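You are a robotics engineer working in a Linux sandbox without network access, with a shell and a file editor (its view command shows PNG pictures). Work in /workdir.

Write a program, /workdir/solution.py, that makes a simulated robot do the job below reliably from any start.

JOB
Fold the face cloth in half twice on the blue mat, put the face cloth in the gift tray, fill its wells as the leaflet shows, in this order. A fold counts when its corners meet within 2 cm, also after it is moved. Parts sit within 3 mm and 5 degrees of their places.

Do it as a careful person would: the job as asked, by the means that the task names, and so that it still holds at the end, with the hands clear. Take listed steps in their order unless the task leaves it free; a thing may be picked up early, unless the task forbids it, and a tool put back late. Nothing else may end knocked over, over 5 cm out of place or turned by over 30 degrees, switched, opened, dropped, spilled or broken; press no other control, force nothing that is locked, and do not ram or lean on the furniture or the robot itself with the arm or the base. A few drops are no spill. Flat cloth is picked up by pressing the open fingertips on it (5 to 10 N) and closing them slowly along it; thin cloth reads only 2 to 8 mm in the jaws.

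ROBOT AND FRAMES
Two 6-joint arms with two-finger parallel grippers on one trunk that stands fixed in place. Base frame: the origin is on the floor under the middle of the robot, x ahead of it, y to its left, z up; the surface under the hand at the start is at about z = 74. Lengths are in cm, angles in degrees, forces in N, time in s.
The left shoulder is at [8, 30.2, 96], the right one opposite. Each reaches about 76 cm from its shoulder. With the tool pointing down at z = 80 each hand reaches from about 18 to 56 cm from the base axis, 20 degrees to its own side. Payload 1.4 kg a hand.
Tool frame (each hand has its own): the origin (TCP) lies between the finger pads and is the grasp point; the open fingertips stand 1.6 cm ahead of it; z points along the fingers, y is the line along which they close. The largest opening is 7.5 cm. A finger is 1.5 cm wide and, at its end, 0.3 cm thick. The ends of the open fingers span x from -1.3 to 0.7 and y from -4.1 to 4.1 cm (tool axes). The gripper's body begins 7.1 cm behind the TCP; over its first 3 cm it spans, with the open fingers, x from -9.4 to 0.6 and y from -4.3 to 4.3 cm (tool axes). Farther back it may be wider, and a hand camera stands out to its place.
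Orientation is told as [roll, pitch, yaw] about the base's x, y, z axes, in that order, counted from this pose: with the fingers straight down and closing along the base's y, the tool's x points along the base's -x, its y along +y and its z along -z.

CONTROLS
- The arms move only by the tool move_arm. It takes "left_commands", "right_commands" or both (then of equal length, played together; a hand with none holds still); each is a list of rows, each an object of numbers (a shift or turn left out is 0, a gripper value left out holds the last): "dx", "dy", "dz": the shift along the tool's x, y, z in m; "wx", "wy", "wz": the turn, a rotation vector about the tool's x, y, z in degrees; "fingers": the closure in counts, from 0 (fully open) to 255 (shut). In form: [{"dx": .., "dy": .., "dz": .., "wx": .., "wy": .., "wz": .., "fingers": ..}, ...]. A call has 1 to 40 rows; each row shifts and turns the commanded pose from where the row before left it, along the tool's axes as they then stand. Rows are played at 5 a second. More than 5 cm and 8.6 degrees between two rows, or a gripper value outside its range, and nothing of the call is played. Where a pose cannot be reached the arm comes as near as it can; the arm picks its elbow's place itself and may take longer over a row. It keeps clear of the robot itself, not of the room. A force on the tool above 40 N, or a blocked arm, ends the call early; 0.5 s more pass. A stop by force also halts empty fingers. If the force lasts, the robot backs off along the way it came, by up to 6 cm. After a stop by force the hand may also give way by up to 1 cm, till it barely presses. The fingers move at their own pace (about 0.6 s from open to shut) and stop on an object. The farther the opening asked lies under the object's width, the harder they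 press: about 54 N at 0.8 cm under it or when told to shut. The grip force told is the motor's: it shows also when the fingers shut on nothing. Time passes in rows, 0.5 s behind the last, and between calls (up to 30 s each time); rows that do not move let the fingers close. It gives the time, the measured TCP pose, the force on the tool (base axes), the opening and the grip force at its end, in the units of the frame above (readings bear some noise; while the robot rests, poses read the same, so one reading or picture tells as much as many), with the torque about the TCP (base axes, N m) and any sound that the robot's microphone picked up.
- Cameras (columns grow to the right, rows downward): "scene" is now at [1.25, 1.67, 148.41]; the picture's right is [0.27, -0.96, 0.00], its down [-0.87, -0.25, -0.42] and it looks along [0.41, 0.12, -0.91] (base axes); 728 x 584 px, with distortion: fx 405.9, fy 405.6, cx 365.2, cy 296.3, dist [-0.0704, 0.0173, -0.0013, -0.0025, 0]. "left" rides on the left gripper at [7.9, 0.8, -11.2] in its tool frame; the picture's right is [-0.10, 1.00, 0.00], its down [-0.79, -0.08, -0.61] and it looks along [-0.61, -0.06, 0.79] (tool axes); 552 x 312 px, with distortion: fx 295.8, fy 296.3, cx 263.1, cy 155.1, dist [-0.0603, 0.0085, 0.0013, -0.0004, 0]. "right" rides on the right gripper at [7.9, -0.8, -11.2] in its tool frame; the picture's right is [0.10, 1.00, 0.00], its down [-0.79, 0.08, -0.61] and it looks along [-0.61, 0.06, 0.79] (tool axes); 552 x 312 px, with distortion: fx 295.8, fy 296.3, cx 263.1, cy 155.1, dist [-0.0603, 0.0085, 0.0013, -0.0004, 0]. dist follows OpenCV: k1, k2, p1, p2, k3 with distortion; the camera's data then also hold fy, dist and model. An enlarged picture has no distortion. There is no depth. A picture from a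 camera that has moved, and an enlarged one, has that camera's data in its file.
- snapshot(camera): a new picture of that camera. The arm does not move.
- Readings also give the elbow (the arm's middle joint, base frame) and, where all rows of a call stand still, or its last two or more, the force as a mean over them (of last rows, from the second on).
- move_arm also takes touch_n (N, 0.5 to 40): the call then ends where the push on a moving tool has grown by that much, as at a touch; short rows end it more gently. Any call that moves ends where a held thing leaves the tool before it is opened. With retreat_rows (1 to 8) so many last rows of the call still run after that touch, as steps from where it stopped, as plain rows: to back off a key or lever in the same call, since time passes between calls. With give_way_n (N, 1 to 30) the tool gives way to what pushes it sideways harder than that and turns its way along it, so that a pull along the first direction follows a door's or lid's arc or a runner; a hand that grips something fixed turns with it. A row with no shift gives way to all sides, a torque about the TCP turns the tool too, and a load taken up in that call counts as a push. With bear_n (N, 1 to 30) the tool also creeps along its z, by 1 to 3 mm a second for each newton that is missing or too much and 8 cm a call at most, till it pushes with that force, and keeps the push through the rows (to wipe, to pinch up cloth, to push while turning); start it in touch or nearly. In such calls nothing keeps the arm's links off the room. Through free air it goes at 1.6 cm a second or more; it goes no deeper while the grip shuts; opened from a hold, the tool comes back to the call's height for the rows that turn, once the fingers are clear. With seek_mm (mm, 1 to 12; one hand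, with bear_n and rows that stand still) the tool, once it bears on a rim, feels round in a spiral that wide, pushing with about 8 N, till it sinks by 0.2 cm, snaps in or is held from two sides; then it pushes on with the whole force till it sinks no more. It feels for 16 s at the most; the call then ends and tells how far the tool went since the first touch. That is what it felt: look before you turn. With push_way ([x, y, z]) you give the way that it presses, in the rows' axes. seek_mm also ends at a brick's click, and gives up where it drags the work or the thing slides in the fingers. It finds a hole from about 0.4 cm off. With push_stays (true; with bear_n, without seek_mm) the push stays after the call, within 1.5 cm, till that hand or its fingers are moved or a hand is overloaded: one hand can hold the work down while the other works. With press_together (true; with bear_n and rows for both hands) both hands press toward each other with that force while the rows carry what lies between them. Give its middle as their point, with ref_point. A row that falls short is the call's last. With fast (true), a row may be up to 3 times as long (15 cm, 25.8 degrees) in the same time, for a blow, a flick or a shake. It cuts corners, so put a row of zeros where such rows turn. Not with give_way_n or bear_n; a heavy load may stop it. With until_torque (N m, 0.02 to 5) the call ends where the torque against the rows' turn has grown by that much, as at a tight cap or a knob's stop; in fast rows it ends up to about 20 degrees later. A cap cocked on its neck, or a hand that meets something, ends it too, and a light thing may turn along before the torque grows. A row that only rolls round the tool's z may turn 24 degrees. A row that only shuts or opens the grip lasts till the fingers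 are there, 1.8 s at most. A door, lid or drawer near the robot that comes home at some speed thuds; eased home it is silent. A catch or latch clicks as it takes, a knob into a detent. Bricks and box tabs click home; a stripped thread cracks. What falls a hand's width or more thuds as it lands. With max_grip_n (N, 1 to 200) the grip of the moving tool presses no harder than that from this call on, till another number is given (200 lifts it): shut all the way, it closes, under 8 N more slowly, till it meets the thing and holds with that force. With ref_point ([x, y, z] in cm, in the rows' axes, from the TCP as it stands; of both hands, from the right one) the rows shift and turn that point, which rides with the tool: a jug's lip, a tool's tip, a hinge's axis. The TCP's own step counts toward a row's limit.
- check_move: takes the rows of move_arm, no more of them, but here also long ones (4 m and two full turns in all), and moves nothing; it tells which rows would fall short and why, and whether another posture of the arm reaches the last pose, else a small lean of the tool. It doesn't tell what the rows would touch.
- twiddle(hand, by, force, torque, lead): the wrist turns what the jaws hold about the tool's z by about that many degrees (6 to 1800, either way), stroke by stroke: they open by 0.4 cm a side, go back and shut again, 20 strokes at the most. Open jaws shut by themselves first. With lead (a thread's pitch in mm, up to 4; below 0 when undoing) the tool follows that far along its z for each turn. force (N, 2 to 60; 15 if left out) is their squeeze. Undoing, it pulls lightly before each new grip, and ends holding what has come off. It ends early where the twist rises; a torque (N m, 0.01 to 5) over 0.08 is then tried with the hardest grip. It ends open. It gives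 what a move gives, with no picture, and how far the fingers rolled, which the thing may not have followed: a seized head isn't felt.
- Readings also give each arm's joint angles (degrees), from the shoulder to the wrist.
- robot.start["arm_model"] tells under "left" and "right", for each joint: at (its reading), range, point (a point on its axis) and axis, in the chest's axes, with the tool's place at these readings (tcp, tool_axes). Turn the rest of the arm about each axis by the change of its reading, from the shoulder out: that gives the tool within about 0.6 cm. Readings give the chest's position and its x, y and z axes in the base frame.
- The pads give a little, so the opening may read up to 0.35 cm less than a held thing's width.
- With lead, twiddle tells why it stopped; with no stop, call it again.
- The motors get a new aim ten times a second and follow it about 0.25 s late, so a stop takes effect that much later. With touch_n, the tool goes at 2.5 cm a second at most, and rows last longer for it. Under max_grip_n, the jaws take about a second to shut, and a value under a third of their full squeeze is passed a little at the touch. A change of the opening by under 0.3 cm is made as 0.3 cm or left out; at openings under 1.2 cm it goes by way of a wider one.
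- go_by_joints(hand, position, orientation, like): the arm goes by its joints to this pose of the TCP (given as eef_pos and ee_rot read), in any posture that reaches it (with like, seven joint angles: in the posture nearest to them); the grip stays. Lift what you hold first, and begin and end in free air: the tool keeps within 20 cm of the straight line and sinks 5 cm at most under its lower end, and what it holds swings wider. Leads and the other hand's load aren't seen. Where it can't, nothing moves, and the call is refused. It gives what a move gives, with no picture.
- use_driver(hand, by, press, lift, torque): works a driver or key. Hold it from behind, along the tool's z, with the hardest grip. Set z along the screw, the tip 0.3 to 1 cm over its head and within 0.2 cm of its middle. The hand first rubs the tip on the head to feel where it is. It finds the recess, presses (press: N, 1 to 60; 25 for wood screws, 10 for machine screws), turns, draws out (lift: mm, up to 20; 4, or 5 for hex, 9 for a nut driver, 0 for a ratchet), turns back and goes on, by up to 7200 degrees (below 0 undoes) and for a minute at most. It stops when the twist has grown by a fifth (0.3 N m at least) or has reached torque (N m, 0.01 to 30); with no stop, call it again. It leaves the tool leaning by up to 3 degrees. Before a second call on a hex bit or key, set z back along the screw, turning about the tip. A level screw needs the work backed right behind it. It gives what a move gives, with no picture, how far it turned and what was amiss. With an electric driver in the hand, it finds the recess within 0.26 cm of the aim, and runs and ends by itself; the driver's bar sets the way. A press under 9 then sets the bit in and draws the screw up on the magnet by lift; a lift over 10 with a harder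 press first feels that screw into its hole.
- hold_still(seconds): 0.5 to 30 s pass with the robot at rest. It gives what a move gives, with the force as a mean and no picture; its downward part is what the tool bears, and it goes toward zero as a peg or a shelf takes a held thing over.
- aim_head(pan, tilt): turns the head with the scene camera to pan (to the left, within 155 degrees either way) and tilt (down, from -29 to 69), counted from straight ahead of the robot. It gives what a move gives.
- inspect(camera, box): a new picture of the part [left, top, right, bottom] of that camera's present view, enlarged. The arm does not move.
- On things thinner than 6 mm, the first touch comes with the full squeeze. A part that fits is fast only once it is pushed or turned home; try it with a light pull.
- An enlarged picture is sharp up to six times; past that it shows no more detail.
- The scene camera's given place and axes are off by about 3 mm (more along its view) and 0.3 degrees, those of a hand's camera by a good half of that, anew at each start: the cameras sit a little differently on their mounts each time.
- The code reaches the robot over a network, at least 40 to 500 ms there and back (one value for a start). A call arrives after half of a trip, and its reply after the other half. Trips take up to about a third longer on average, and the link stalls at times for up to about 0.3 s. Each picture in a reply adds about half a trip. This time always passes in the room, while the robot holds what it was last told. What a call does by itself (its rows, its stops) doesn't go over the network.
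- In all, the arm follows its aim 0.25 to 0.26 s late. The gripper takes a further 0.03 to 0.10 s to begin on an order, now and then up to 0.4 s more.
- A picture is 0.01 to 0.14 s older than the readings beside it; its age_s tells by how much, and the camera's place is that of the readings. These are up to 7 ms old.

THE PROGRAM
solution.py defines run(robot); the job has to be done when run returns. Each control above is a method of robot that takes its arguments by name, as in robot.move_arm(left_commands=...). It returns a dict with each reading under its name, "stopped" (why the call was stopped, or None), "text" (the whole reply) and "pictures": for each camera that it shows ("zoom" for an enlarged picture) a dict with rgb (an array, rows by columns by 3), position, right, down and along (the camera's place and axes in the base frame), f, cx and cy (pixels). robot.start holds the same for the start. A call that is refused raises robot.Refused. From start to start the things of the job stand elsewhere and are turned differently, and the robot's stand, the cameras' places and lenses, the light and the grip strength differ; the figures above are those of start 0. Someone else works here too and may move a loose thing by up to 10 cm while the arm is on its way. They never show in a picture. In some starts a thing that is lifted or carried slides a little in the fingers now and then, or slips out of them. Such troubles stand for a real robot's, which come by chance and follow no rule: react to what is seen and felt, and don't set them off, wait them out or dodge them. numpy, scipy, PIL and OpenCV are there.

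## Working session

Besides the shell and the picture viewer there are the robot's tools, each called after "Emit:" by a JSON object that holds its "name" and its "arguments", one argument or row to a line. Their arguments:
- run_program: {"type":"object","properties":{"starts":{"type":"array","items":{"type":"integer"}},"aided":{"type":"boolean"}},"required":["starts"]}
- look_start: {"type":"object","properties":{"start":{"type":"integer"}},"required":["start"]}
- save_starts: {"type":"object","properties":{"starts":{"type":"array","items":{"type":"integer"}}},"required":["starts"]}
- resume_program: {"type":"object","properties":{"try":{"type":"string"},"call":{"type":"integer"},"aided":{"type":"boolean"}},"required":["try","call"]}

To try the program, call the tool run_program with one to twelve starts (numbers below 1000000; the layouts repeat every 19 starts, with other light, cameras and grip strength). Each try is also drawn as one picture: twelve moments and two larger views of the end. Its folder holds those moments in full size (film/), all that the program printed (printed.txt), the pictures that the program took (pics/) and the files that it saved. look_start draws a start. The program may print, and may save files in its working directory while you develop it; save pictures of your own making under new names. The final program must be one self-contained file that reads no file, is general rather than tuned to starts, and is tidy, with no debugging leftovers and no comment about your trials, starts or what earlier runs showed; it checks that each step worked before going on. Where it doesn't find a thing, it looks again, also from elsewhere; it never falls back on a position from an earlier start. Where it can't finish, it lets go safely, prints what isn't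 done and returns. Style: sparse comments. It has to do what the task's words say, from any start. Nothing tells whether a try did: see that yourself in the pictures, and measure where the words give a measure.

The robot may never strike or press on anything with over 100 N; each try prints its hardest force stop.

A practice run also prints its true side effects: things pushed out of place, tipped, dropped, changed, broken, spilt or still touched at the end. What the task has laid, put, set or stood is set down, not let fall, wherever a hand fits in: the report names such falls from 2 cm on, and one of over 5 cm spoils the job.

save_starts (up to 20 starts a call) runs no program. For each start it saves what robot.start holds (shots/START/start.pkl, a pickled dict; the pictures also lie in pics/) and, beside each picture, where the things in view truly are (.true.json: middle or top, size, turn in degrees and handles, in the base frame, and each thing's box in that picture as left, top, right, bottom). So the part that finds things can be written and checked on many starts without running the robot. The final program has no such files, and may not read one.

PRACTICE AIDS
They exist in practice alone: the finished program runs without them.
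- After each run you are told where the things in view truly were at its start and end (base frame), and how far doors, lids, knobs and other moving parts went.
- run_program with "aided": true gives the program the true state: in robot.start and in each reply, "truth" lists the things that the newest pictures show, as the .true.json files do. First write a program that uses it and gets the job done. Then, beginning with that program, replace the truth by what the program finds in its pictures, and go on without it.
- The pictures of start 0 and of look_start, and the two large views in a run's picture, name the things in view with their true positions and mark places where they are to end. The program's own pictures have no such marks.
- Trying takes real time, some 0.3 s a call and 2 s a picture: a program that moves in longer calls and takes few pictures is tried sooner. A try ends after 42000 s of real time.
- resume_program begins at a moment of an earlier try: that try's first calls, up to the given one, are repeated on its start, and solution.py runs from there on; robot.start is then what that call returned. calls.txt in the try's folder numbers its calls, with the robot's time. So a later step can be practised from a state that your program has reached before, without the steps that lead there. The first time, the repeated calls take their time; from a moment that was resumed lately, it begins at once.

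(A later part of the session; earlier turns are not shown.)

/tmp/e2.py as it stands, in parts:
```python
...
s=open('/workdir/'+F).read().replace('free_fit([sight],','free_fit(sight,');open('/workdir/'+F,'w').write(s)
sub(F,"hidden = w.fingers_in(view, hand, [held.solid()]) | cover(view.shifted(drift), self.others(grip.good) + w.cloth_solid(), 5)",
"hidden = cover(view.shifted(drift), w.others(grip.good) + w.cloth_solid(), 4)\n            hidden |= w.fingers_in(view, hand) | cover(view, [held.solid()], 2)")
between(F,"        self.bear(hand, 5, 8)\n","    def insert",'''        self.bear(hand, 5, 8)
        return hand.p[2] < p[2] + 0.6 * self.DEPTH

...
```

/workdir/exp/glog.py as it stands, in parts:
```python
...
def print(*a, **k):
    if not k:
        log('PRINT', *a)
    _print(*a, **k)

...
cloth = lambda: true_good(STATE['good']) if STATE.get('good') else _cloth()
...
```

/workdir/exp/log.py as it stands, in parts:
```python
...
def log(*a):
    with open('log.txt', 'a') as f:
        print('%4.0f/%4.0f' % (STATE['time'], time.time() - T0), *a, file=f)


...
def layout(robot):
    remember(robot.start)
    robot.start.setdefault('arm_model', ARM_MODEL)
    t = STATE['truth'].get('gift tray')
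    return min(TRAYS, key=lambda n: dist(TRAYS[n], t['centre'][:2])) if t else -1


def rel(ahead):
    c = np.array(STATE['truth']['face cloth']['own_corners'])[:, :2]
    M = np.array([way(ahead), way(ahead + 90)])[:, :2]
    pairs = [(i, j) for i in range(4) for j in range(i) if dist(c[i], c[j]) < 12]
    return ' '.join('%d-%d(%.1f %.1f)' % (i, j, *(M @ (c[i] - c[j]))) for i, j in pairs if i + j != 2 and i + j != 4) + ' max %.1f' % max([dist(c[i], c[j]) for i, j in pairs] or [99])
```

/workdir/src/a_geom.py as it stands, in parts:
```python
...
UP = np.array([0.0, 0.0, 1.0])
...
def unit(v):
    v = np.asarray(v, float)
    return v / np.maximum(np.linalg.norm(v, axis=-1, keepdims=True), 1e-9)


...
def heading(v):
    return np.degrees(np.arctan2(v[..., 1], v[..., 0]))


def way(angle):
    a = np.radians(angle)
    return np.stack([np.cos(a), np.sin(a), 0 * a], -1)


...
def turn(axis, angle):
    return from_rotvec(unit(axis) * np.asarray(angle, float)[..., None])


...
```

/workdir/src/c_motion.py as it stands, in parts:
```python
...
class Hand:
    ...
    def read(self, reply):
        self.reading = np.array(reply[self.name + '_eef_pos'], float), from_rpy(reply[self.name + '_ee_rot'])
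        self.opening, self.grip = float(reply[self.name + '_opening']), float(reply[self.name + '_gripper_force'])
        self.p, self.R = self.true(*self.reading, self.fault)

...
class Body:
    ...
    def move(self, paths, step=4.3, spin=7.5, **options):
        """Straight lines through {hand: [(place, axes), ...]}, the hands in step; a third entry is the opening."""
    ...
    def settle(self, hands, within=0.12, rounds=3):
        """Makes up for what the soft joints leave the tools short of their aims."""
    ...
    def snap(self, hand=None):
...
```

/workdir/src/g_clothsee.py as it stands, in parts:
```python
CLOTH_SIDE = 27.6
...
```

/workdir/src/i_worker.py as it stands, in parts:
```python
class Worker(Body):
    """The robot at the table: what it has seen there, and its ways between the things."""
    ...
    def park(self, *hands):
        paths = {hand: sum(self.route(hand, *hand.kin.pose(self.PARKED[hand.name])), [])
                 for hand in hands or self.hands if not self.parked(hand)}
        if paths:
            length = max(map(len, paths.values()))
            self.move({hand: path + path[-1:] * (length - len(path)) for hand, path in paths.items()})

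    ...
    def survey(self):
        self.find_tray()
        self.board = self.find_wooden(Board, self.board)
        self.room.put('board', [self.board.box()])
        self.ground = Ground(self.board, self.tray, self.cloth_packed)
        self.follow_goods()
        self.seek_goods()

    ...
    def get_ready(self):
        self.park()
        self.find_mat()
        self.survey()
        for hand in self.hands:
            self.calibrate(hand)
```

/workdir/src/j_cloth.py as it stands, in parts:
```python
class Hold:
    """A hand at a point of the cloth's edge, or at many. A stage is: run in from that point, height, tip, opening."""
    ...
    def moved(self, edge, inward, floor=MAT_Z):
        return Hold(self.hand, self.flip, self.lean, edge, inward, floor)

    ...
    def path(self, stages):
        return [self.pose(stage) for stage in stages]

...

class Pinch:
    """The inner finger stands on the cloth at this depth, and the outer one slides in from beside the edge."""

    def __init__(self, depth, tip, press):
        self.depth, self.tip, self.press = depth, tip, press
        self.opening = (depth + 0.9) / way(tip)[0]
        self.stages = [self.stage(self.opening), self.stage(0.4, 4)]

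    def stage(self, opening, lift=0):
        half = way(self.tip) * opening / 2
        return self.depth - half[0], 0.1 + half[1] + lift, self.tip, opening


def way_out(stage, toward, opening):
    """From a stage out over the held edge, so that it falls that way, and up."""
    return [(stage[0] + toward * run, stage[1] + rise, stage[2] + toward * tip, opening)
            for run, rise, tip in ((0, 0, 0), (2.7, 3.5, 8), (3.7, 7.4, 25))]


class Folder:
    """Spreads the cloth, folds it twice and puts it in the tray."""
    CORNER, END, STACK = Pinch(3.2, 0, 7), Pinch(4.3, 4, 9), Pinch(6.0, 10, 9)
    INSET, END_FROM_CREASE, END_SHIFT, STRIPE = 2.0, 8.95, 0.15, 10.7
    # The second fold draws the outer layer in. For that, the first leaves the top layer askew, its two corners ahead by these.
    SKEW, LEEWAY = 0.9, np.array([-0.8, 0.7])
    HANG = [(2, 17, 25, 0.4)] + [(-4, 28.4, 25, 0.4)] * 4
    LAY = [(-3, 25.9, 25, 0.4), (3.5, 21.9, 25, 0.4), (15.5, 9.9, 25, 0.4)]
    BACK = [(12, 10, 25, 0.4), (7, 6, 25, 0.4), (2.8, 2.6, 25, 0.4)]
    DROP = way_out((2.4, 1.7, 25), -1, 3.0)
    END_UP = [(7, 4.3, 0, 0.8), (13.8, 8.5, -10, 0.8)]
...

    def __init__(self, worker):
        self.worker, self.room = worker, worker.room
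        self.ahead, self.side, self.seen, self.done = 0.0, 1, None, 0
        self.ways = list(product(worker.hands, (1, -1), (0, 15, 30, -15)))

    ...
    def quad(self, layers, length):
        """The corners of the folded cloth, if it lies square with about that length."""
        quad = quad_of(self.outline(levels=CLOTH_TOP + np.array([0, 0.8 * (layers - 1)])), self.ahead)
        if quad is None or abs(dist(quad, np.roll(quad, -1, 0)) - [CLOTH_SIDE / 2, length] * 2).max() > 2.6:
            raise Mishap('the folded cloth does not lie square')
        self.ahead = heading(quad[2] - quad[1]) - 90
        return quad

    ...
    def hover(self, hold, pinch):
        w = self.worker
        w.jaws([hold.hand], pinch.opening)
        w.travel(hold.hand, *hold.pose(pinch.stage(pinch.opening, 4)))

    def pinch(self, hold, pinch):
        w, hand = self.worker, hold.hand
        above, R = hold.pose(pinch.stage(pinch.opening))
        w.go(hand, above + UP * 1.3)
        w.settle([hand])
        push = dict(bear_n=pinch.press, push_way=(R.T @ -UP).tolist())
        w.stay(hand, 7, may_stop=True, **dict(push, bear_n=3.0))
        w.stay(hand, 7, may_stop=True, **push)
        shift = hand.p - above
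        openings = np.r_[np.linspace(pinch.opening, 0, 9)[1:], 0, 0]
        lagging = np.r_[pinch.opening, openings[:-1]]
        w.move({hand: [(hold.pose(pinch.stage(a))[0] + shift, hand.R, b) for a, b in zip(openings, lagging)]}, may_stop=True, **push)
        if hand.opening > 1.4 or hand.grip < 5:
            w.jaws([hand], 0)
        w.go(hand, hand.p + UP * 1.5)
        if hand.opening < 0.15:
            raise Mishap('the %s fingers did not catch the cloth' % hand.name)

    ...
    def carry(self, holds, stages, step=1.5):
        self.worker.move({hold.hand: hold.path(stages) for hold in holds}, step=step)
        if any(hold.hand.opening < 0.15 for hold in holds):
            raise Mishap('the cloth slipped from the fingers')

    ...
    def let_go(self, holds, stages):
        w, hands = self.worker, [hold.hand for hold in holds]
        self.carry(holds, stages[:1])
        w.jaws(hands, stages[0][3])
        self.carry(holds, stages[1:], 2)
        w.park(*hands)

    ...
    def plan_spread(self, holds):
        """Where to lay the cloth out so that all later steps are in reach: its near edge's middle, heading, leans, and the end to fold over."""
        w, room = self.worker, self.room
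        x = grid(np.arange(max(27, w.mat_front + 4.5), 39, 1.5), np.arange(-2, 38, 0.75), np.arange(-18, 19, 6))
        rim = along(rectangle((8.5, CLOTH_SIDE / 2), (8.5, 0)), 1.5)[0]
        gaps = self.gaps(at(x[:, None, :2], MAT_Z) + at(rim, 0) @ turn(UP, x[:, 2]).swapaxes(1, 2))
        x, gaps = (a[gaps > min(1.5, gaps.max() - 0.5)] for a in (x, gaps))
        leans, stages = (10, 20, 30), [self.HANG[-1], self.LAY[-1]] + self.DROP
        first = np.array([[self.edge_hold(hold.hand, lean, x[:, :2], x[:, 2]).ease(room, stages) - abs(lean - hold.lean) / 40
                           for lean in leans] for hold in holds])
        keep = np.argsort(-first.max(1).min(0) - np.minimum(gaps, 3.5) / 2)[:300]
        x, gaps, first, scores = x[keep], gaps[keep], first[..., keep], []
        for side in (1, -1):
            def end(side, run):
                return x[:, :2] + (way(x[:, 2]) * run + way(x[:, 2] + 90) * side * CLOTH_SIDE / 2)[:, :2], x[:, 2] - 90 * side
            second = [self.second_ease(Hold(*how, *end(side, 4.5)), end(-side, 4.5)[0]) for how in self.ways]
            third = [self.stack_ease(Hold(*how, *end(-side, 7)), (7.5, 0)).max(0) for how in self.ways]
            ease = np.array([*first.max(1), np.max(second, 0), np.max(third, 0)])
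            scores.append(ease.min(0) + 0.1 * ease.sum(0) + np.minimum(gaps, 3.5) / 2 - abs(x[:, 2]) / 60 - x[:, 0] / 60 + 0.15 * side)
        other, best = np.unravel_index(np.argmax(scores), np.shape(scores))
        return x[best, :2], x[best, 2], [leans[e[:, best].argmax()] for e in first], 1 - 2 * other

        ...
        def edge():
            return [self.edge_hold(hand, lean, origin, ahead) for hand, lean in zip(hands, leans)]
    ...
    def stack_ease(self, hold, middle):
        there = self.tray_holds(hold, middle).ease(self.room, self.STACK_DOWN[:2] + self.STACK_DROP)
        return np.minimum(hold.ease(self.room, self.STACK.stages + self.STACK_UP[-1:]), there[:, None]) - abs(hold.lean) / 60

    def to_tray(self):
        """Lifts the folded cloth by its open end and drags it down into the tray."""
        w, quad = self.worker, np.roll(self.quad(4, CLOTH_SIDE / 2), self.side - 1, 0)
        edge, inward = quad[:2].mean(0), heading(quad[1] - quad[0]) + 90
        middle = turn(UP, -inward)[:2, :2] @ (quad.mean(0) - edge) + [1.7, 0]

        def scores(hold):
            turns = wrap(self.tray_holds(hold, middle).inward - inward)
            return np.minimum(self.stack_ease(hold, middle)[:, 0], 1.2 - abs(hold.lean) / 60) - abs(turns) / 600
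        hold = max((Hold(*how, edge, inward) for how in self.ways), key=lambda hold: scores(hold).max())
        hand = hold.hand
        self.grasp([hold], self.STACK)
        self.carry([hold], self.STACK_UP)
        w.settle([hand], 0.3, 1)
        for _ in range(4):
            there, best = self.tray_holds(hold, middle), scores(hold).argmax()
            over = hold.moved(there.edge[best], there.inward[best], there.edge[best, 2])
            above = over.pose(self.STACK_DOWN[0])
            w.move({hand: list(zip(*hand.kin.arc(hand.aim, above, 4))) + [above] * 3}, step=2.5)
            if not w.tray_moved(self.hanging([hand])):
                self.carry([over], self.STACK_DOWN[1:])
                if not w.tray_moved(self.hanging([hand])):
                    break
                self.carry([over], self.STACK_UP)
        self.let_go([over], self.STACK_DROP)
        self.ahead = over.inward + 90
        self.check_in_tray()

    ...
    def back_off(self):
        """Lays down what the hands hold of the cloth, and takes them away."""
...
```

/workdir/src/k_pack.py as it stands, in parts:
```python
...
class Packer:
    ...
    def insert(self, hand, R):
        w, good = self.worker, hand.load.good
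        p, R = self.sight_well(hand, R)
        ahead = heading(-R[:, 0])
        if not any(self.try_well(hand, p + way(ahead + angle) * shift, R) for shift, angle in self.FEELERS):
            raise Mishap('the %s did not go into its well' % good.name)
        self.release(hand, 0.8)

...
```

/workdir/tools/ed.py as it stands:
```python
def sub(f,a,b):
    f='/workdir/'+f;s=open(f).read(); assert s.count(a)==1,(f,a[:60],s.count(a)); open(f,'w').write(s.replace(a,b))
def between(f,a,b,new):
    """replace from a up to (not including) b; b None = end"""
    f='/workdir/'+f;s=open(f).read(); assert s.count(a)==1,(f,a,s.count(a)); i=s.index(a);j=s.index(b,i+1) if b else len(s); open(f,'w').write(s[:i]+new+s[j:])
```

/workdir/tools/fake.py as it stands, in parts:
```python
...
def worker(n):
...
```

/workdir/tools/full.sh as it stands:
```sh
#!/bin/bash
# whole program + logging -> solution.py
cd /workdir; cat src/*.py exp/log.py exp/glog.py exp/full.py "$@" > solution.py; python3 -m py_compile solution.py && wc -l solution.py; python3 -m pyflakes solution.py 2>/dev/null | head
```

```bash
cd /workdir
python3 - <<'EOF'
import re,ast,numpy as np
C=lambda l:(lambda m:np.array(ast.literal_eval(m.group(0))) if m else None)(re.search(r'\[\[[-\d.,\[\]]+\]\]',l))
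for n in (64,68,63,66):
    L=open(f'/workdir/runs/027_start{n}/log.txt').read().split('\n')
    i=[k for k,l in enumerate(L) if '== fold_once' in l][0];side=int(re.search(r't7\d\.\d (-?1) ',L[i]).group(1));order=[1,2,3,0] if side>0 else [0,3,2,1]
    c=C(L[i])[order];e=(c[0]-c[3])[:2];e/=np.linalg.norm(e);M=np.array([np.array([-e[1],e[0]])*side,e]);o=c[0,:2]
    f=lambda p,o:'%4.1f%5.1f'%tuple(M@(np.array(p[:2])-o))+(' %4.1f'%(p[2]-74) if len(p)>2 else '')
    on=False;print(n);cnt=0
    for l in L:
        if 'transfer near 1' in l and cnt<(2 if n==64 else 1): on=True;cnt+=1
        if on:
            c=C(l);hs=' '.join('%s(%s) F%s o%s'%(m[0],f([float(x) for x in m[1].split()],o),m[2],m[3]) for m in re.findall(r'([lr])\[([-\d. ]+)\] e\[[^\]]*\] Fz(-?\d+) o([\d.]+)',l))
            if c is not None and '(old)' not in l and hs: print('  ',l[12:22].split()[0].ljust(4),' |'.join(f(p,o) for p in c[order]),hs)
        if '## after' in l: on=False
EOF
```

```text
64
   1r   -0.1 -0.2  0.4 |-0.0  0.2  1.0 |-0.5  0.7  2.2 |-0.1 -0.8  2.8 l(-25.7-62.4 25.2) F-0 o7.01
   33r  -0.1 -0.2  0.4 |-0.0  0.2  1.0 |-0.5  0.7  2.2 |-0.1 -0.8  2.8 l( 2.4 -6.4  6.4) F2 o7.01
   1r   -0.1 -0.2  0.4 |-0.0  0.2  1.0 |-0.5  0.7  2.2 |-0.1 -0.8  2.8 l( 2.4 -6.4  3.7) F2 o7.01
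   1r   -0.1 -0.2  0.4 |-0.0  0.2  1.0 |-0.5  0.7  2.2 |-0.1 -0.8  2.8 l( 2.4 -6.4  3.6) F1 o7.01
   7r   -0.1 -0.2  0.4 |-0.1  0.2  1.0 |-0.5  0.7  2.2 |-0.1 -0.8  2.8 l( 2.4 -6.4  2.9) F2 o7.01
   7r   -0.1 -0.2  0.4 |-0.0  0.2  1.0 |-0.5  0.7  2.2 | 0.0 -0.8  2.9 l( 2.4 -6.4  2.1) F11 o7.01
   10r   2.9 -1.1  0.6 | 3.0 -0.6  1.3 | 3.3 -0.0  2.3 | 4.8 -0.5  3.3 l( 6.3 -6.2  2.2) F12 o1.31
   1r    2.9 -1.2  1.4 | 3.1 -0.6  2.0 | 3.3 -0.1  3.0 | 4.8 -0.6  4.1 l( 6.3 -6.2  3.1) F-1 o1.28
   11r   8.0 -0.8 13.5 | 8.1 -0.5 14.1 | 8.1  0.1 15.1 | 9.3 -0.3 16.8 l(11.2 -6.2 16.1) F-2 o1.25
   12r   2.8 -1.3  2.7 | 3.0 -0.9  3.4 | 3.0 -0.3  4.3 | 4.1 -0.9  6.1 l( 5.7 -6.4  5.3) F2 o1.25
   4r    0.7 -1.8  0.8 | 1.6 -1.1  2.0 | 1.9 -0.0  3.0 | 3.5 -0.6  4.5 l( 4.6 -6.3  3.2) F2 o1.22
   1r    0.5 -2.0  1.0 | 1.5 -1.1  2.1 | 1.9 -0.1  3.1 | 3.5 -0.6  4.7 l( 4.5 -6.4  3.4) F1 o1.22
   1r    0.4 -2.1  0.5 | 1.3 -1.2  1.8 | 1.7 -0.3  2.7 | 3.3 -0.7  4.2 l( 4.4 -6.4  2.9) F4 o1.22
   7r   -0.0  0.2  0.3 | 1.0  0.5  0.9 |-0.3  1.0  1.6 | 0.2 -0.4  2.0 l( 1.5 -6.7  2.8) F0 o6.75
   5r   -0.0  0.2  0.3 | 1.0  0.5  0.9 |-0.3  1.0  1.6 |-0.2 -0.4  1.9 l( 1.2 -6.8  8.4) F-2 o6.75
   33r  -0.0  0.2  0.3 | 1.0  0.5  0.9 |-0.3  1.0  1.6 |-0.2 -0.4  1.9 l(-25.5-62.6 25.0) F-2 o6.75
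   1r   -0.5 -0.0  0.3 | 1.1  1.5  0.6 |-0.4  1.5  1.4 |-0.4 -0.0  2.0 l(-25.6-62.5 25.0) F-1 o7.04
   33r  -0.5 -0.0  0.3 | 1.1  1.5  0.6 |-0.4  1.5  1.4 |-0.4 -0.0  2.0 l( 1.9 -6.0  6.5) F1 o7.04
   1r   -0.5 -0.0  0.3 | 1.1  1.5  0.6 |-0.4  1.5  1.4 |-0.4 -0.0  2.0 l( 1.9 -5.8  4.0) F2 o7.04
   1r   -0.5 -0.0  0.3 | 1.1  1.5  0.6 |-0.4  1.5  1.4 |-0.4 -0.0  2.0 l( 1.8 -6.2  3.5) F1 o7.04
   7r   -0.5 -0.0  0.3 | 1.1  1.5  0.6 |-0.4  1.5  1.4 |-0.4 -0.0  2.0 l( 1.8 -6.2  2.7) F1 o7.04
   7r   -0.5 -0.0  0.3 | 1.2  1.5  0.6 |-0.4  1.5  1.4 |-0.4 -0.0  2.0 l( 1.8 -6.3  2.1) F11 o7.04
   10r   3.2 -1.6  0.3 | 4.2  0.7  1.6 | 3.3 -0.0  1.6 | 4.1 -0.8  3.0 l( 5.3 -6.6  2.4) F13 o1.34
   1r    4.0 -1.3  0.3 | 4.6  0.8  2.4 | 3.7  0.2  2.4 | 4.4 -0.7  3.9 l( 5.5 -6.5  3.3) F-2 o1.28
   11r   9.8 -1.1 12.7 | 9.6  1.0 15.2 | 8.8  0.4 15.1 | 9.4 -0.5 16.6 l(10.8 -6.6 16.1) F-2 o1.25
   12r   4.9 -1.0  2.0 | 4.7  1.2  4.5 | 3.8  0.6  4.4 | 4.5 -0.4  6.0 l( 5.5 -6.0  5.4) F3 o1.25
   4r    2.6 -0.7  0.3 | 3.4  1.6  2.6 | 2.8  1.1  3.1 | 4.1  0.0  4.3 l( 4.5 -5.8  3.2) F3 o1.22
   1r    2.1 -1.0  0.3 | 2.9  1.3  2.6 | 2.2  0.8  3.2 | 3.6 -0.3  4.4 l( 3.9 -6.1  3.4) F2 o1.22
   1r    1.8 -1.1  0.3 | 2.8  1.3  2.2 | 2.1  0.8  2.9 | 3.5 -0.3  4.1 l( 3.8 -6.1  3.0) F6 o1.22
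   7r   -1.1 -0.1  0.3 | 1.7  1.9  0.5 |-0.5  1.7  0.9 |-0.7  0.3  1.5 l( 0.8 -6.2  2.8) F0 o6.78
   5r   -1.1 -0.0  0.3 | 1.6  1.8  0.5 |-0.6  1.7  0.9 |-0.9  0.3  1.5 l( 0.6 -6.3  8.4) F-1 o6.78
   33r  -1.1 -0.0  0.3 | 1.6  1.8  0.5 |-0.6  1.7  0.9 |-0.9  0.3  1.5 l(-25.9-62.4 25.1) F0 o6.78
68
   1r   -0.0 -0.2  0.4 | 1.0  0.2  0.9 |-0.4  0.5  2.1 |-0.0 -1.0  3.1 l(-28.8-61.6 25.1) F1 o7.02
   33r  -0.0 -0.2  0.4 | 1.0  0.2  0.9 |-0.4  0.5  2.1 |-0.0 -1.0  3.1 l( 1.7 -6.8  6.4) F2 o7.02
   1r   -0.0 -0.2  0.4 | 1.0  0.2  0.9 |-0.4  0.5  2.1 |-0.0 -1.0  3.1 l( 1.7 -6.7  3.7) F0 o7.02
   1r   -0.0 -0.2  0.4 | 1.0  0.2  0.9 |-0.4  0.5  2.1 |-0.0 -1.0  3.1 l( 1.6 -6.8  3.5) F-1 o7.02
   7r   -0.0 -0.2  0.4 | 1.0  0.2  0.9 |-0.4  0.5  2.1 |-0.0 -1.0  3.1 l( 1.7 -6.8  2.8) F1 o7.02
   7r   -0.0 -0.2  0.4 | 1.0  0.2  0.9 |-0.4  0.5  2.1 | 0.1 -1.0  3.1 l( 1.7 -6.9  2.0) F11 o7.02
   10r   2.9 -1.0  0.4 | 3.8 -0.0  1.4 | 3.4  0.2  2.1 | 4.6 -0.5  3.1 l( 5.3 -6.6  2.0) F14 o1.40
   1r    3.1 -1.0  1.1 | 4.0  0.1  2.3 | 3.5  0.2  3.1 | 4.7 -0.5  4.2 l( 5.4 -6.6  3.2) F-1 o1.37
   11r   8.4 -0.7 13.8 | 9.3  0.3 14.9 | 8.6  0.5 15.7 | 9.7 -0.3 17.1 l(10.7 -6.3 16.2) F-1 o1.33
   12r   3.2 -1.2  3.0 | 4.0 -0.1  4.1 | 3.3  0.0  4.9 | 4.5 -0.7  6.4 l( 5.2 -6.6  5.6) F-0 o1.33
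   4r    1.1 -1.2  0.8 | 2.3 -0.1  2.0 | 2.0  0.2  3.3 | 3.7 -0.5  4.6 l( 3.8 -6.5  3.2) F2 o1.30
   1r    1.0 -1.4  0.8 | 2.2 -0.3  2.0 | 1.9  0.0  3.3 | 3.6 -0.6  4.6 l( 3.7 -6.6  3.3) F-0 o1.30
   1r    0.9 -1.4  0.5 | 2.0 -0.3  1.6 | 1.7  0.1  3.0 | 3.4 -0.7  4.3 l( 3.5 -6.6  2.9) F4 o1.30
   7r   -0.1 -0.1  0.3 | 0.8 -0.0  0.9 |-0.5  0.6  1.4 |-0.3 -0.7  1.8 l( 0.7 -7.0  2.8) F0 o6.84
   5r   -0.1 -0.1  0.3 | 0.8 -0.0  0.8 |-0.5  0.6  1.4 |-0.4 -0.7  1.8 l( 0.6 -7.1  8.4) F-2 o6.80
   33r  -0.1 -0.1  0.3 | 0.8 -0.0  0.8 |-0.5  0.6  1.4 |-0.4 -0.7  1.8 l(-28.5-61.8 25.2) F0 o6.80
63
   1r    0.9  0.0  0.3 | 1.0  0.8  0.6 |-0.5  2.0  0.6 |-0.2  1.1  1.5 l(-40.2-56.0 25.1) F-1 o7.01
   36r   0.9  0.0  0.3 | 1.0  0.8  0.6 |-0.5  2.0  0.6 |-0.2  1.1  1.5 l( 2.2 -4.3  6.5) F1 o7.01
   1r    0.9  0.0  0.3 | 1.0  0.8  0.6 |-0.5  2.0  0.6 |-0.3  1.1  1.5 l( 2.3 -4.3  3.8) F0 o7.01
   1r    0.9  0.0  0.3 | 1.0  0.8  0.6 |-0.5  2.0  0.6 |-0.3  1.0  1.5 l( 2.3 -4.5  3.6) F1 o7.01
   7r    0.9  0.0  0.3 | 1.0  0.8  0.6 |-0.5  2.0  0.6 |-0.3  1.0  1.5 l( 2.3 -4.6  2.8) F1 o7.01
   7r    0.9  0.0  0.3 | 1.0  0.8  0.6 |-0.5  2.0  0.6 |-0.3  1.0  1.5 l( 2.3 -4.6  2.2) F10 o7.01
   10r   4.8 -0.7  0.3 | 5.7  0.5  0.9 | 4.4  1.6  0.7 | 5.1  0.9  2.6 l( 6.0 -4.5  2.3) F11 o1.39
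   1r    5.2 -0.6  0.4 | 5.7  0.5  1.6 | 4.5  1.6  1.5 | 5.2  0.9  3.4 l( 6.1 -4.4  3.2) F-1 o1.34
   11r  10.2  0.2 12.8 |10.4  1.3 14.2 | 9.2  2.4 14.0 | 9.5  1.6 16.0 l(10.9 -3.9 15.8) F-2 o1.32
   12r   5.0 -0.2  2.0 | 5.2  0.9  3.3 | 4.0  1.9  3.2 | 4.3  1.1  5.1 l( 5.5 -4.1  5.0) F-2 o1.32
   4r    3.1 -0.2  0.9 | 4.0  0.9  1.5 | 3.1  2.2  2.1 | 4.0  1.4  3.9 l( 4.7 -4.0  3.2) F4 o1.27
   1r    2.9 -0.5  1.0 | 3.7  0.7  1.5 | 2.9  2.0  2.1 | 3.7  1.3  3.9 l( 4.4 -4.1  3.3) F0 o1.27
   1r    2.7 -0.6  0.6 | 3.5  0.6  1.2 | 2.7  1.9  1.8 | 3.6  1.2  3.6 l( 4.2 -4.2  2.9) F5 o1.27
   7r    1.2 -0.8  0.3 | 0.8  0.0  0.6 |-0.4  1.6  0.6 | 0.2  0.7  2.1 l( 1.4 -4.6  2.8) F2 o6.84
   5r   -0.2 -1.1  0.2 |-0.8 -0.4  0.5 |-2.2  1.2  0.4 |-2.0 -0.2  1.2 l( 1.1 -4.7  8.3) F-2 o6.84
   36r  -0.2 -1.1  0.2 |-0.8 -0.4  0.5 |-2.2  1.2  0.4 |-2.0 -0.2  1.2 l(-39.9-56.0 24.9) F2 o6.84
66
   1r   -1.1 -1.0  0.3 |-0.3  0.6  0.3 |-1.5  1.4  0.5 |-2.2  0.6  0.8 l(-33.6 23.0 25.5) F-1 o7.12
   18r  -1.1 -1.0  0.3 |-0.3  0.6  0.3 |-1.5  1.4  0.5 |-2.2  0.6  0.8 l( 1.5 -5.5  6.5) F2 o7.12
   1r   -1.1 -0.9  0.3 |-0.3  0.6  0.3 |-1.6  1.5  0.6 |-2.3  0.6  0.9 l( 1.6 -5.6  3.6) F3 o7.12
   1r   -1.1 -0.9  0.3 |-0.3  0.6  0.3 |-1.5  1.5  0.6 |-2.3  0.6  0.9 l( 1.6 -5.4  3.5) F2 o7.12
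   7r   -1.2 -1.0  0.3 |-0.3  0.6  0.3 |-1.6  1.5  0.6 |-2.4  0.6  0.9 l( 1.6 -5.4  2.9) F3 o6.80
   7r   -1.2 -1.0  0.3 |-0.3  0.7  0.3 |-1.7  1.5  0.6 |-2.6  0.4  0.9 l( 1.6 -5.6  2.4) F8 o6.83
   10r   4.3 -1.3  0.3 | 4.4  0.7  0.8 | 3.1  1.1  1.1 | 2.9  0.6  1.4 l( 5.5 -5.4  2.2) F10 o1.60
   1r    4.3 -1.3  0.3 | 4.4  0.7  0.8 | 3.1  1.1  1.1 | 2.9  0.6  1.4 l( 5.5 -5.4  2.2) F11 o1.60
   1r    4.7 -1.0  1.0 | 4.6  0.9  1.8 | 3.2  1.3  2.3 | 2.9  0.8  2.5 l( 5.5 -5.2  3.4) F-2 o1.53
   11r  10.0  0.2 13.6 | 9.1  2.0 14.5 | 7.6  2.2 14.8 | 7.3  1.7 15.0 l(10.1 -4.4 16.2) F-2 o1.49
   12r   4.9 -0.4  2.8 | 3.9  1.4  3.8 | 2.4  1.7  4.0 | 2.1  1.2  4.2 l( 4.7 -4.7  5.4) F-1 o1.49
   4r    3.1 -0.6  1.0 | 2.9  1.4  2.1 | 1.8  1.7  3.0 | 1.5  1.2  3.3 l( 4.1 -4.8  3.4) F3 o1.47
   1r    2.9 -0.9  0.7 | 2.6  1.2  2.0 | 1.5  1.5  3.0 | 1.2  1.0  3.3 l( 3.8 -5.0  3.4) F1 o1.47
   1r    2.5 -1.0  0.3 | 2.3  1.1  1.4 | 1.3  1.3  2.5 | 1.0  0.9  2.7 l( 3.6 -5.1  2.8) F6 o1.47
   7r   -2.3 -1.7  0.3 |-1.6  0.3  0.3 |-3.1  0.6  0.3 |-3.3 -0.1  0.5 l( 0.6 -5.6  2.8) F2 o6.83
   5r   -2.4 -1.7  0.3 |-1.9  0.4  0.3 |-3.5  0.7  0.3 |-4.0 -0.2  0.4 l( 0.2 -5.7  8.4) F-2 o6.83
   16r  -2.4 -1.7  0.3 |-1.9  0.4  0.3 |-3.5  0.7  0.3 |-4.0 -0.2  0.4 l(-33.5 23.0 25.4) F-1 o6.83
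```

```bash
cd /workdir; ls runs/027_start64/pics | wc -l; ls runs/027_start64/pics | tail -30 | tr '\n' ' '; tail -12 runs/027_start67/log.txt | cut -c1-260
```

```text
124
150_zoom.json 150_zoom.png 161_scene.json 161_scene.png 170_scene.json 170_scene.png 171_scene.json 171_scene.png 172_zoom.json 172_zoom.png 183_scene.json 183_scene.png 192_scene.json 192_scene.png 193_scene.json 193_scene.png 194_zoom.json 194_zoom.png 205_scene.json 205_scene.png 213_scene.json 213_scene.png 214_scene.json 214_scene.png 215_zoom.json 215_zoom.png 217_scene.json 217_scene.png 218_zoom.json 218_zoom.png     ~~~~~~~~~^^^^^^
  File "solution.py", line 350, in move
    return self.play(rows, **options)
           ~~~~~~~~~^^^^^^^^^^^^^^^^^
  File "solution.py", line 2124, in play
    return _play(self, rows, may_stop, **options)
  File "solution.py", line 336, in play
    raise Mishap(stop)
<run_path>.Mishap: stopped in row 1 (left hand): the force on the tool passed its limit at 54 N (the readings are from after the stop); the commanded pose is now the measured one

 193/1292 PRINT Mishap('stopped in row 1 (left hand): the force on the tool passed its limit at 54 N (the readings are from after the stop); the commanded pose is now the measured one')
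 193/1304 == end tin [35.7 51.4 76.3] t0 y-60.0 fizzer [42.  64.5 76.5] t0 y114.0 bottle [43.  58.2 78.7] t0 y-131.0 brush [44.5 48.3 76.4] t10 y105.0 soap [49.3 65.7 77.2] t0 y178.0 [[31.0,14.2,76.0],[30.8,16.3,74.3],[31.8,15.0,74.7],[30.2,13.8,75.0]] o0.29 t
```

```bash
cd /workdir; python3 - <<'EOF'
import sys;sys.path.insert(0,'tools')
from ed import *
f='src/j_cloth.py'
between(f,"class Pinch:","def way_out",'''class Pinch:
    """The inner finger stands on the cloth at this depth, and the outer one slides in from beside the edge."""

    def __init__(self, depth, tip, press, held=0.0, squeeze=200):
        self.depth, self.tip, self.press, self.held, self.squeeze = depth, tip, press, held, squeeze
        self.opening = (depth + 0.9) / way(tip)[0]
        self.stages = [self.stage(self.opening), self.stage(0.4, 4)]

    def stage(self, opening, lift=0):
        half = way(self.tip) * opening / 2
        return self.depth - half[0], 0.1 + half[1] + lift, self.tip, opening


''')
between(f,"def way_out","class Folder","")
between(f,"    CORNER, END, STACK =","    def __init__(self, worker):",'''    CORNER, END, STACK, UNPINCH = Pinch(3.2, 0, 7), Pinch(3.5, 4, 9), Pinch(6.0, 10, 9, 1.3), Pinch(6.0, 0, 0)
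    INSET, END_FROM_CREASE, END_SHIFT, STRIPE, STACK_FROM_END = 2.0, 10.2, 0.6, 10.7, 7.0
    # The second fold draws the outer layer in. For that, the first leaves the top layer askew, its two corners ahead by these.
    SKEW, LEEWAY = 0.9, np.array([-0.9, 0.45])
    HANG = [(2, 17, 25, 0.4)] + [(-4, 28.4, 25, 0.4)] * 4
    LAY = [(-3, 25.9, 25, 0.4), (3.5, 21.9, 25, 0.4), (15.5, 9.9, 25, 0.4)]
    BACK = [(12, 10, 25, 0.4), (7, 6, 25, 0.4), (2.8, 2.6, 25, 0.4)]
    DROP = [(2.4, 1.7, 25, 3.0), (-0.3, 5.2, 17, 3.0), (-1.3, 9.1, 0, 3.0)]
    END_UP = [(7, 4.3, 0, 0.8), (13.8, 8.5, -10, 0.8)]
    END_DOWN = [(-7.1, 6.5, -25, 0.8), (-3.9, 4, -25, 0.8), (-4.3, 4, -25, 0.8)]
    END_DROP = [(-3.9, 3, -25, 4.3), (-2.5, 3.5, 0, 4.3), (0.5, 4.1, 20, 4.3), (3.5, 4.6, 20, 4.3), (3.8, 8.5, 10, 4.3)]
    STACK_UP = [(8, 4.5, 25, 1.2), (11, 9, 25, 1.2), (12, 15.5, 25, 1.2)]
    STACK_DOWN = [(14, 15, 25, 1.2), (14, 9.5, 25, 1.2), (10.5, 6.5, 25, 1.2), (8, 4.5, 25, 1.2)]
    STACK_DROP = [(6.2, 2.6, 12, 1.2), UNPINCH.stage(1.2, 1.8), UNPINCH.stage(6.6, 1.1), UNPINCH.stage(6.6, 7)]

''')
between(f,"        openings = np.r_[np.linspace(pinch.opening","        if hand.opening > 1.4",'''        self.slide(hold, [pinch.stage(a) for a in np.linspace(pinch.opening, 0, 9).clip(pinch.held)],
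                   np.linspace(pinch.opening, 0, 9), shift, may_stop=True, max_grip_n=pinch.squeeze, **push)
''')
sub(f,"        if hand.opening > 1.4 or hand.grip < 5:","        if hand.opening > pinch.held + 1.4 or hand.grip < 5:")
sub(f,"    def pinch(self, hold, pinch):",'''    def slide(self, hold, stages, openings, shift=0.0, **options):
        """Moves the hand in step with its fingers, which are quicker by a row."""
        poses = hold.path(stages[1:] + stages[-1:] * 2)
        self.worker.move({hold.hand: [(p + shift, R, opening) for (p, R), opening in zip(poses, np.r_[openings, openings[-1]])]}, **options)

    def pinch(self, hold, pinch):''')
sub(f,'''            third = [self.stack_ease(Hold(*how, *end(-side, 7)), (7.5, 0)).max(0) for how in self.ways]
''','''            near = x[:, :2] - way(x[:, 2] + 90)[:, :2] * side * (CLOTH_SIDE / 2 - self.STACK_FROM_END)
            third = [self.stack_ease(Hold(*how, near, x[:, 2]), (7.5, side * (7 - self.STACK_FROM_END))).max(0) for how in self.ways]
''')
EOF
sed -n '/def pinch/,/def grasp/p' src/j_cloth.py
```

```text
    def pinch(self, hold, pinch):
        w, hand = self.worker, hold.hand
        above, R = hold.pose(pinch.stage(pinch.opening))
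        w.go(hand, above + UP * 1.3)
        w.settle([hand])
        push = dict(bear_n=pinch.press, push_way=(R.T @ -UP).tolist())
        w.stay(hand, 7, may_stop=True, **dict(push, bear_n=3.0))
        w.stay(hand, 7, may_stop=True, **push)
        shift = hand.p - above
        self.slide(hold, [pinch.stage(a) for a in np.linspace(pinch.opening, 0, 9).clip(pinch.held)],
                   np.linspace(pinch.opening, 0, 9), shift, may_stop=True, max_grip_n=pinch.squeeze, **push)
        if hand.opening > pinch.held + 1.4 or hand.grip < 5:
            w.jaws([hand], 0)
        w.go(hand, hand.p + UP * 1.5)
        if hand.opening < 0.15:
            raise Mishap('the %s fingers did not catch the cloth' % hand.name)

    def grasp(self, holds, pinch):
```

```bash
cd /workdir; python3 - <<'EOF'
import sys;sys.path.insert(0,'tools')
from ed import *
f='src/j_cloth.py'
between(f,"    def to_tray(self):","        def scores(hold):",'''    def near_edge(self, quad):
        """Where the folded cloth is held, the heading in from there, and the way from there to its middle."""
        open_end, spine = quad[[0, 3][::self.side]]
        edge, inward = open_end + unit(spine - open_end) * self.STACK_FROM_END, heading(quad[0] - quad[3]) + 90
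        return edge, inward, turn(UP, -inward)[:2, :2] @ (quad.mean(0) - edge) + [0.4, 0]

    def unpinch(self, hold):
        """Lets go while the inner finger pins the layers, so that they do not slide."""
        w, openings = self.worker, np.linspace(1.2, 6.6, 7)
        self.carry([hold], self.STACK_DROP[:2])
        w.settle([hold.hand], 0.2, 1)
        self.carry([hold], [self.UNPINCH.stage(1.2, 1.1)])
        self.slide(hold, [self.UNPINCH.stage(a, 1.1) for a in openings], openings)
        self.carry([hold], self.STACK_DROP[-1:])
        w.park(hold.hand)

    def to_tray(self):
        """Lifts the folded cloth by its near edge and drags it down into the tray."""
        w, (edge, inward, middle) = self.worker, self.near_edge(self.quad(4, CLOTH_SIDE / 2))

''')
sub(f,'''        self.let_go([over], self.STACK_DROP)
        self.ahead = over.inward + 90
''','''        self.unpinch(over)
        self.ahead = over.inward
''')
EOF
cat > exp/e12.py <<'EOF'

def corners(f, tag):
    f.worker.snap()
    log('##', tag, cloth(), rel(f.ahead))


def transfer(self, soft, far):
    w = self.worker
    self.STACK_FROM_END = far
    pinch = Pinch(6.0, 10, 5, 2.0, 10) if soft else Folder.STACK
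    edge, inward, middle = self.near_edge(self.quad(4, CLOTH_SIDE / 2))
    up, down = self.STACK_UP, self.STACK_DOWN
    hold = max((Hold(*how, edge, inward) for how in self.ways), key=lambda h: min(h.ease(self.room, self.STACK.stages + up[-1:] + down[:2] + self.STACK_DROP)[0], 1.2) - abs(h.lean) / 60)
    ease = hold.ease(self.room, self.STACK.stages + up[-1:] + down[:2])[0]
    log('## transfer', soft, far, hold.hand.name, hold.flip, hold.lean, ease)
    if ease < 0.3:
        return
    self.hover(hold, pinch)
    self.pinch(hold, pinch)
    self.carry([hold], up)
    over = hold.moved(edge - way(inward)[:2] * 0.6, inward)
    self.carry([over], down)
    self.unpinch(over)
    corners(self, 'after %s %s' % (soft, far))


def _run(robot):
    n = layout(robot)
    w = Worker(robot)
    f = Folder(w)
    w.get_ready()
    f.done = 0
    steps = f.fold_once, f.fold_twice
    for tries in range(5):
        try:
            if f.done < 2:
                w.survey()
                steps[f.done]()
                f.done += 1
        except Mishap as m:
            log('## mishap', m)
            f.back_off()
    for k in (n % 4, (n % 4) ^ 1 if n % 8 < 4 else (n % 4) ^ 2):
        try:
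            transfer(f, k % 2, (7.0, 4.2)[k // 2])
        except Mishap as m:
            log('## mishap', m)
            f.back_off()
    f.quad(4, CLOTH_SIDE / 2)
EOF
tools/full.sh exp/e12.py
```

```text
2341 solution.py
```

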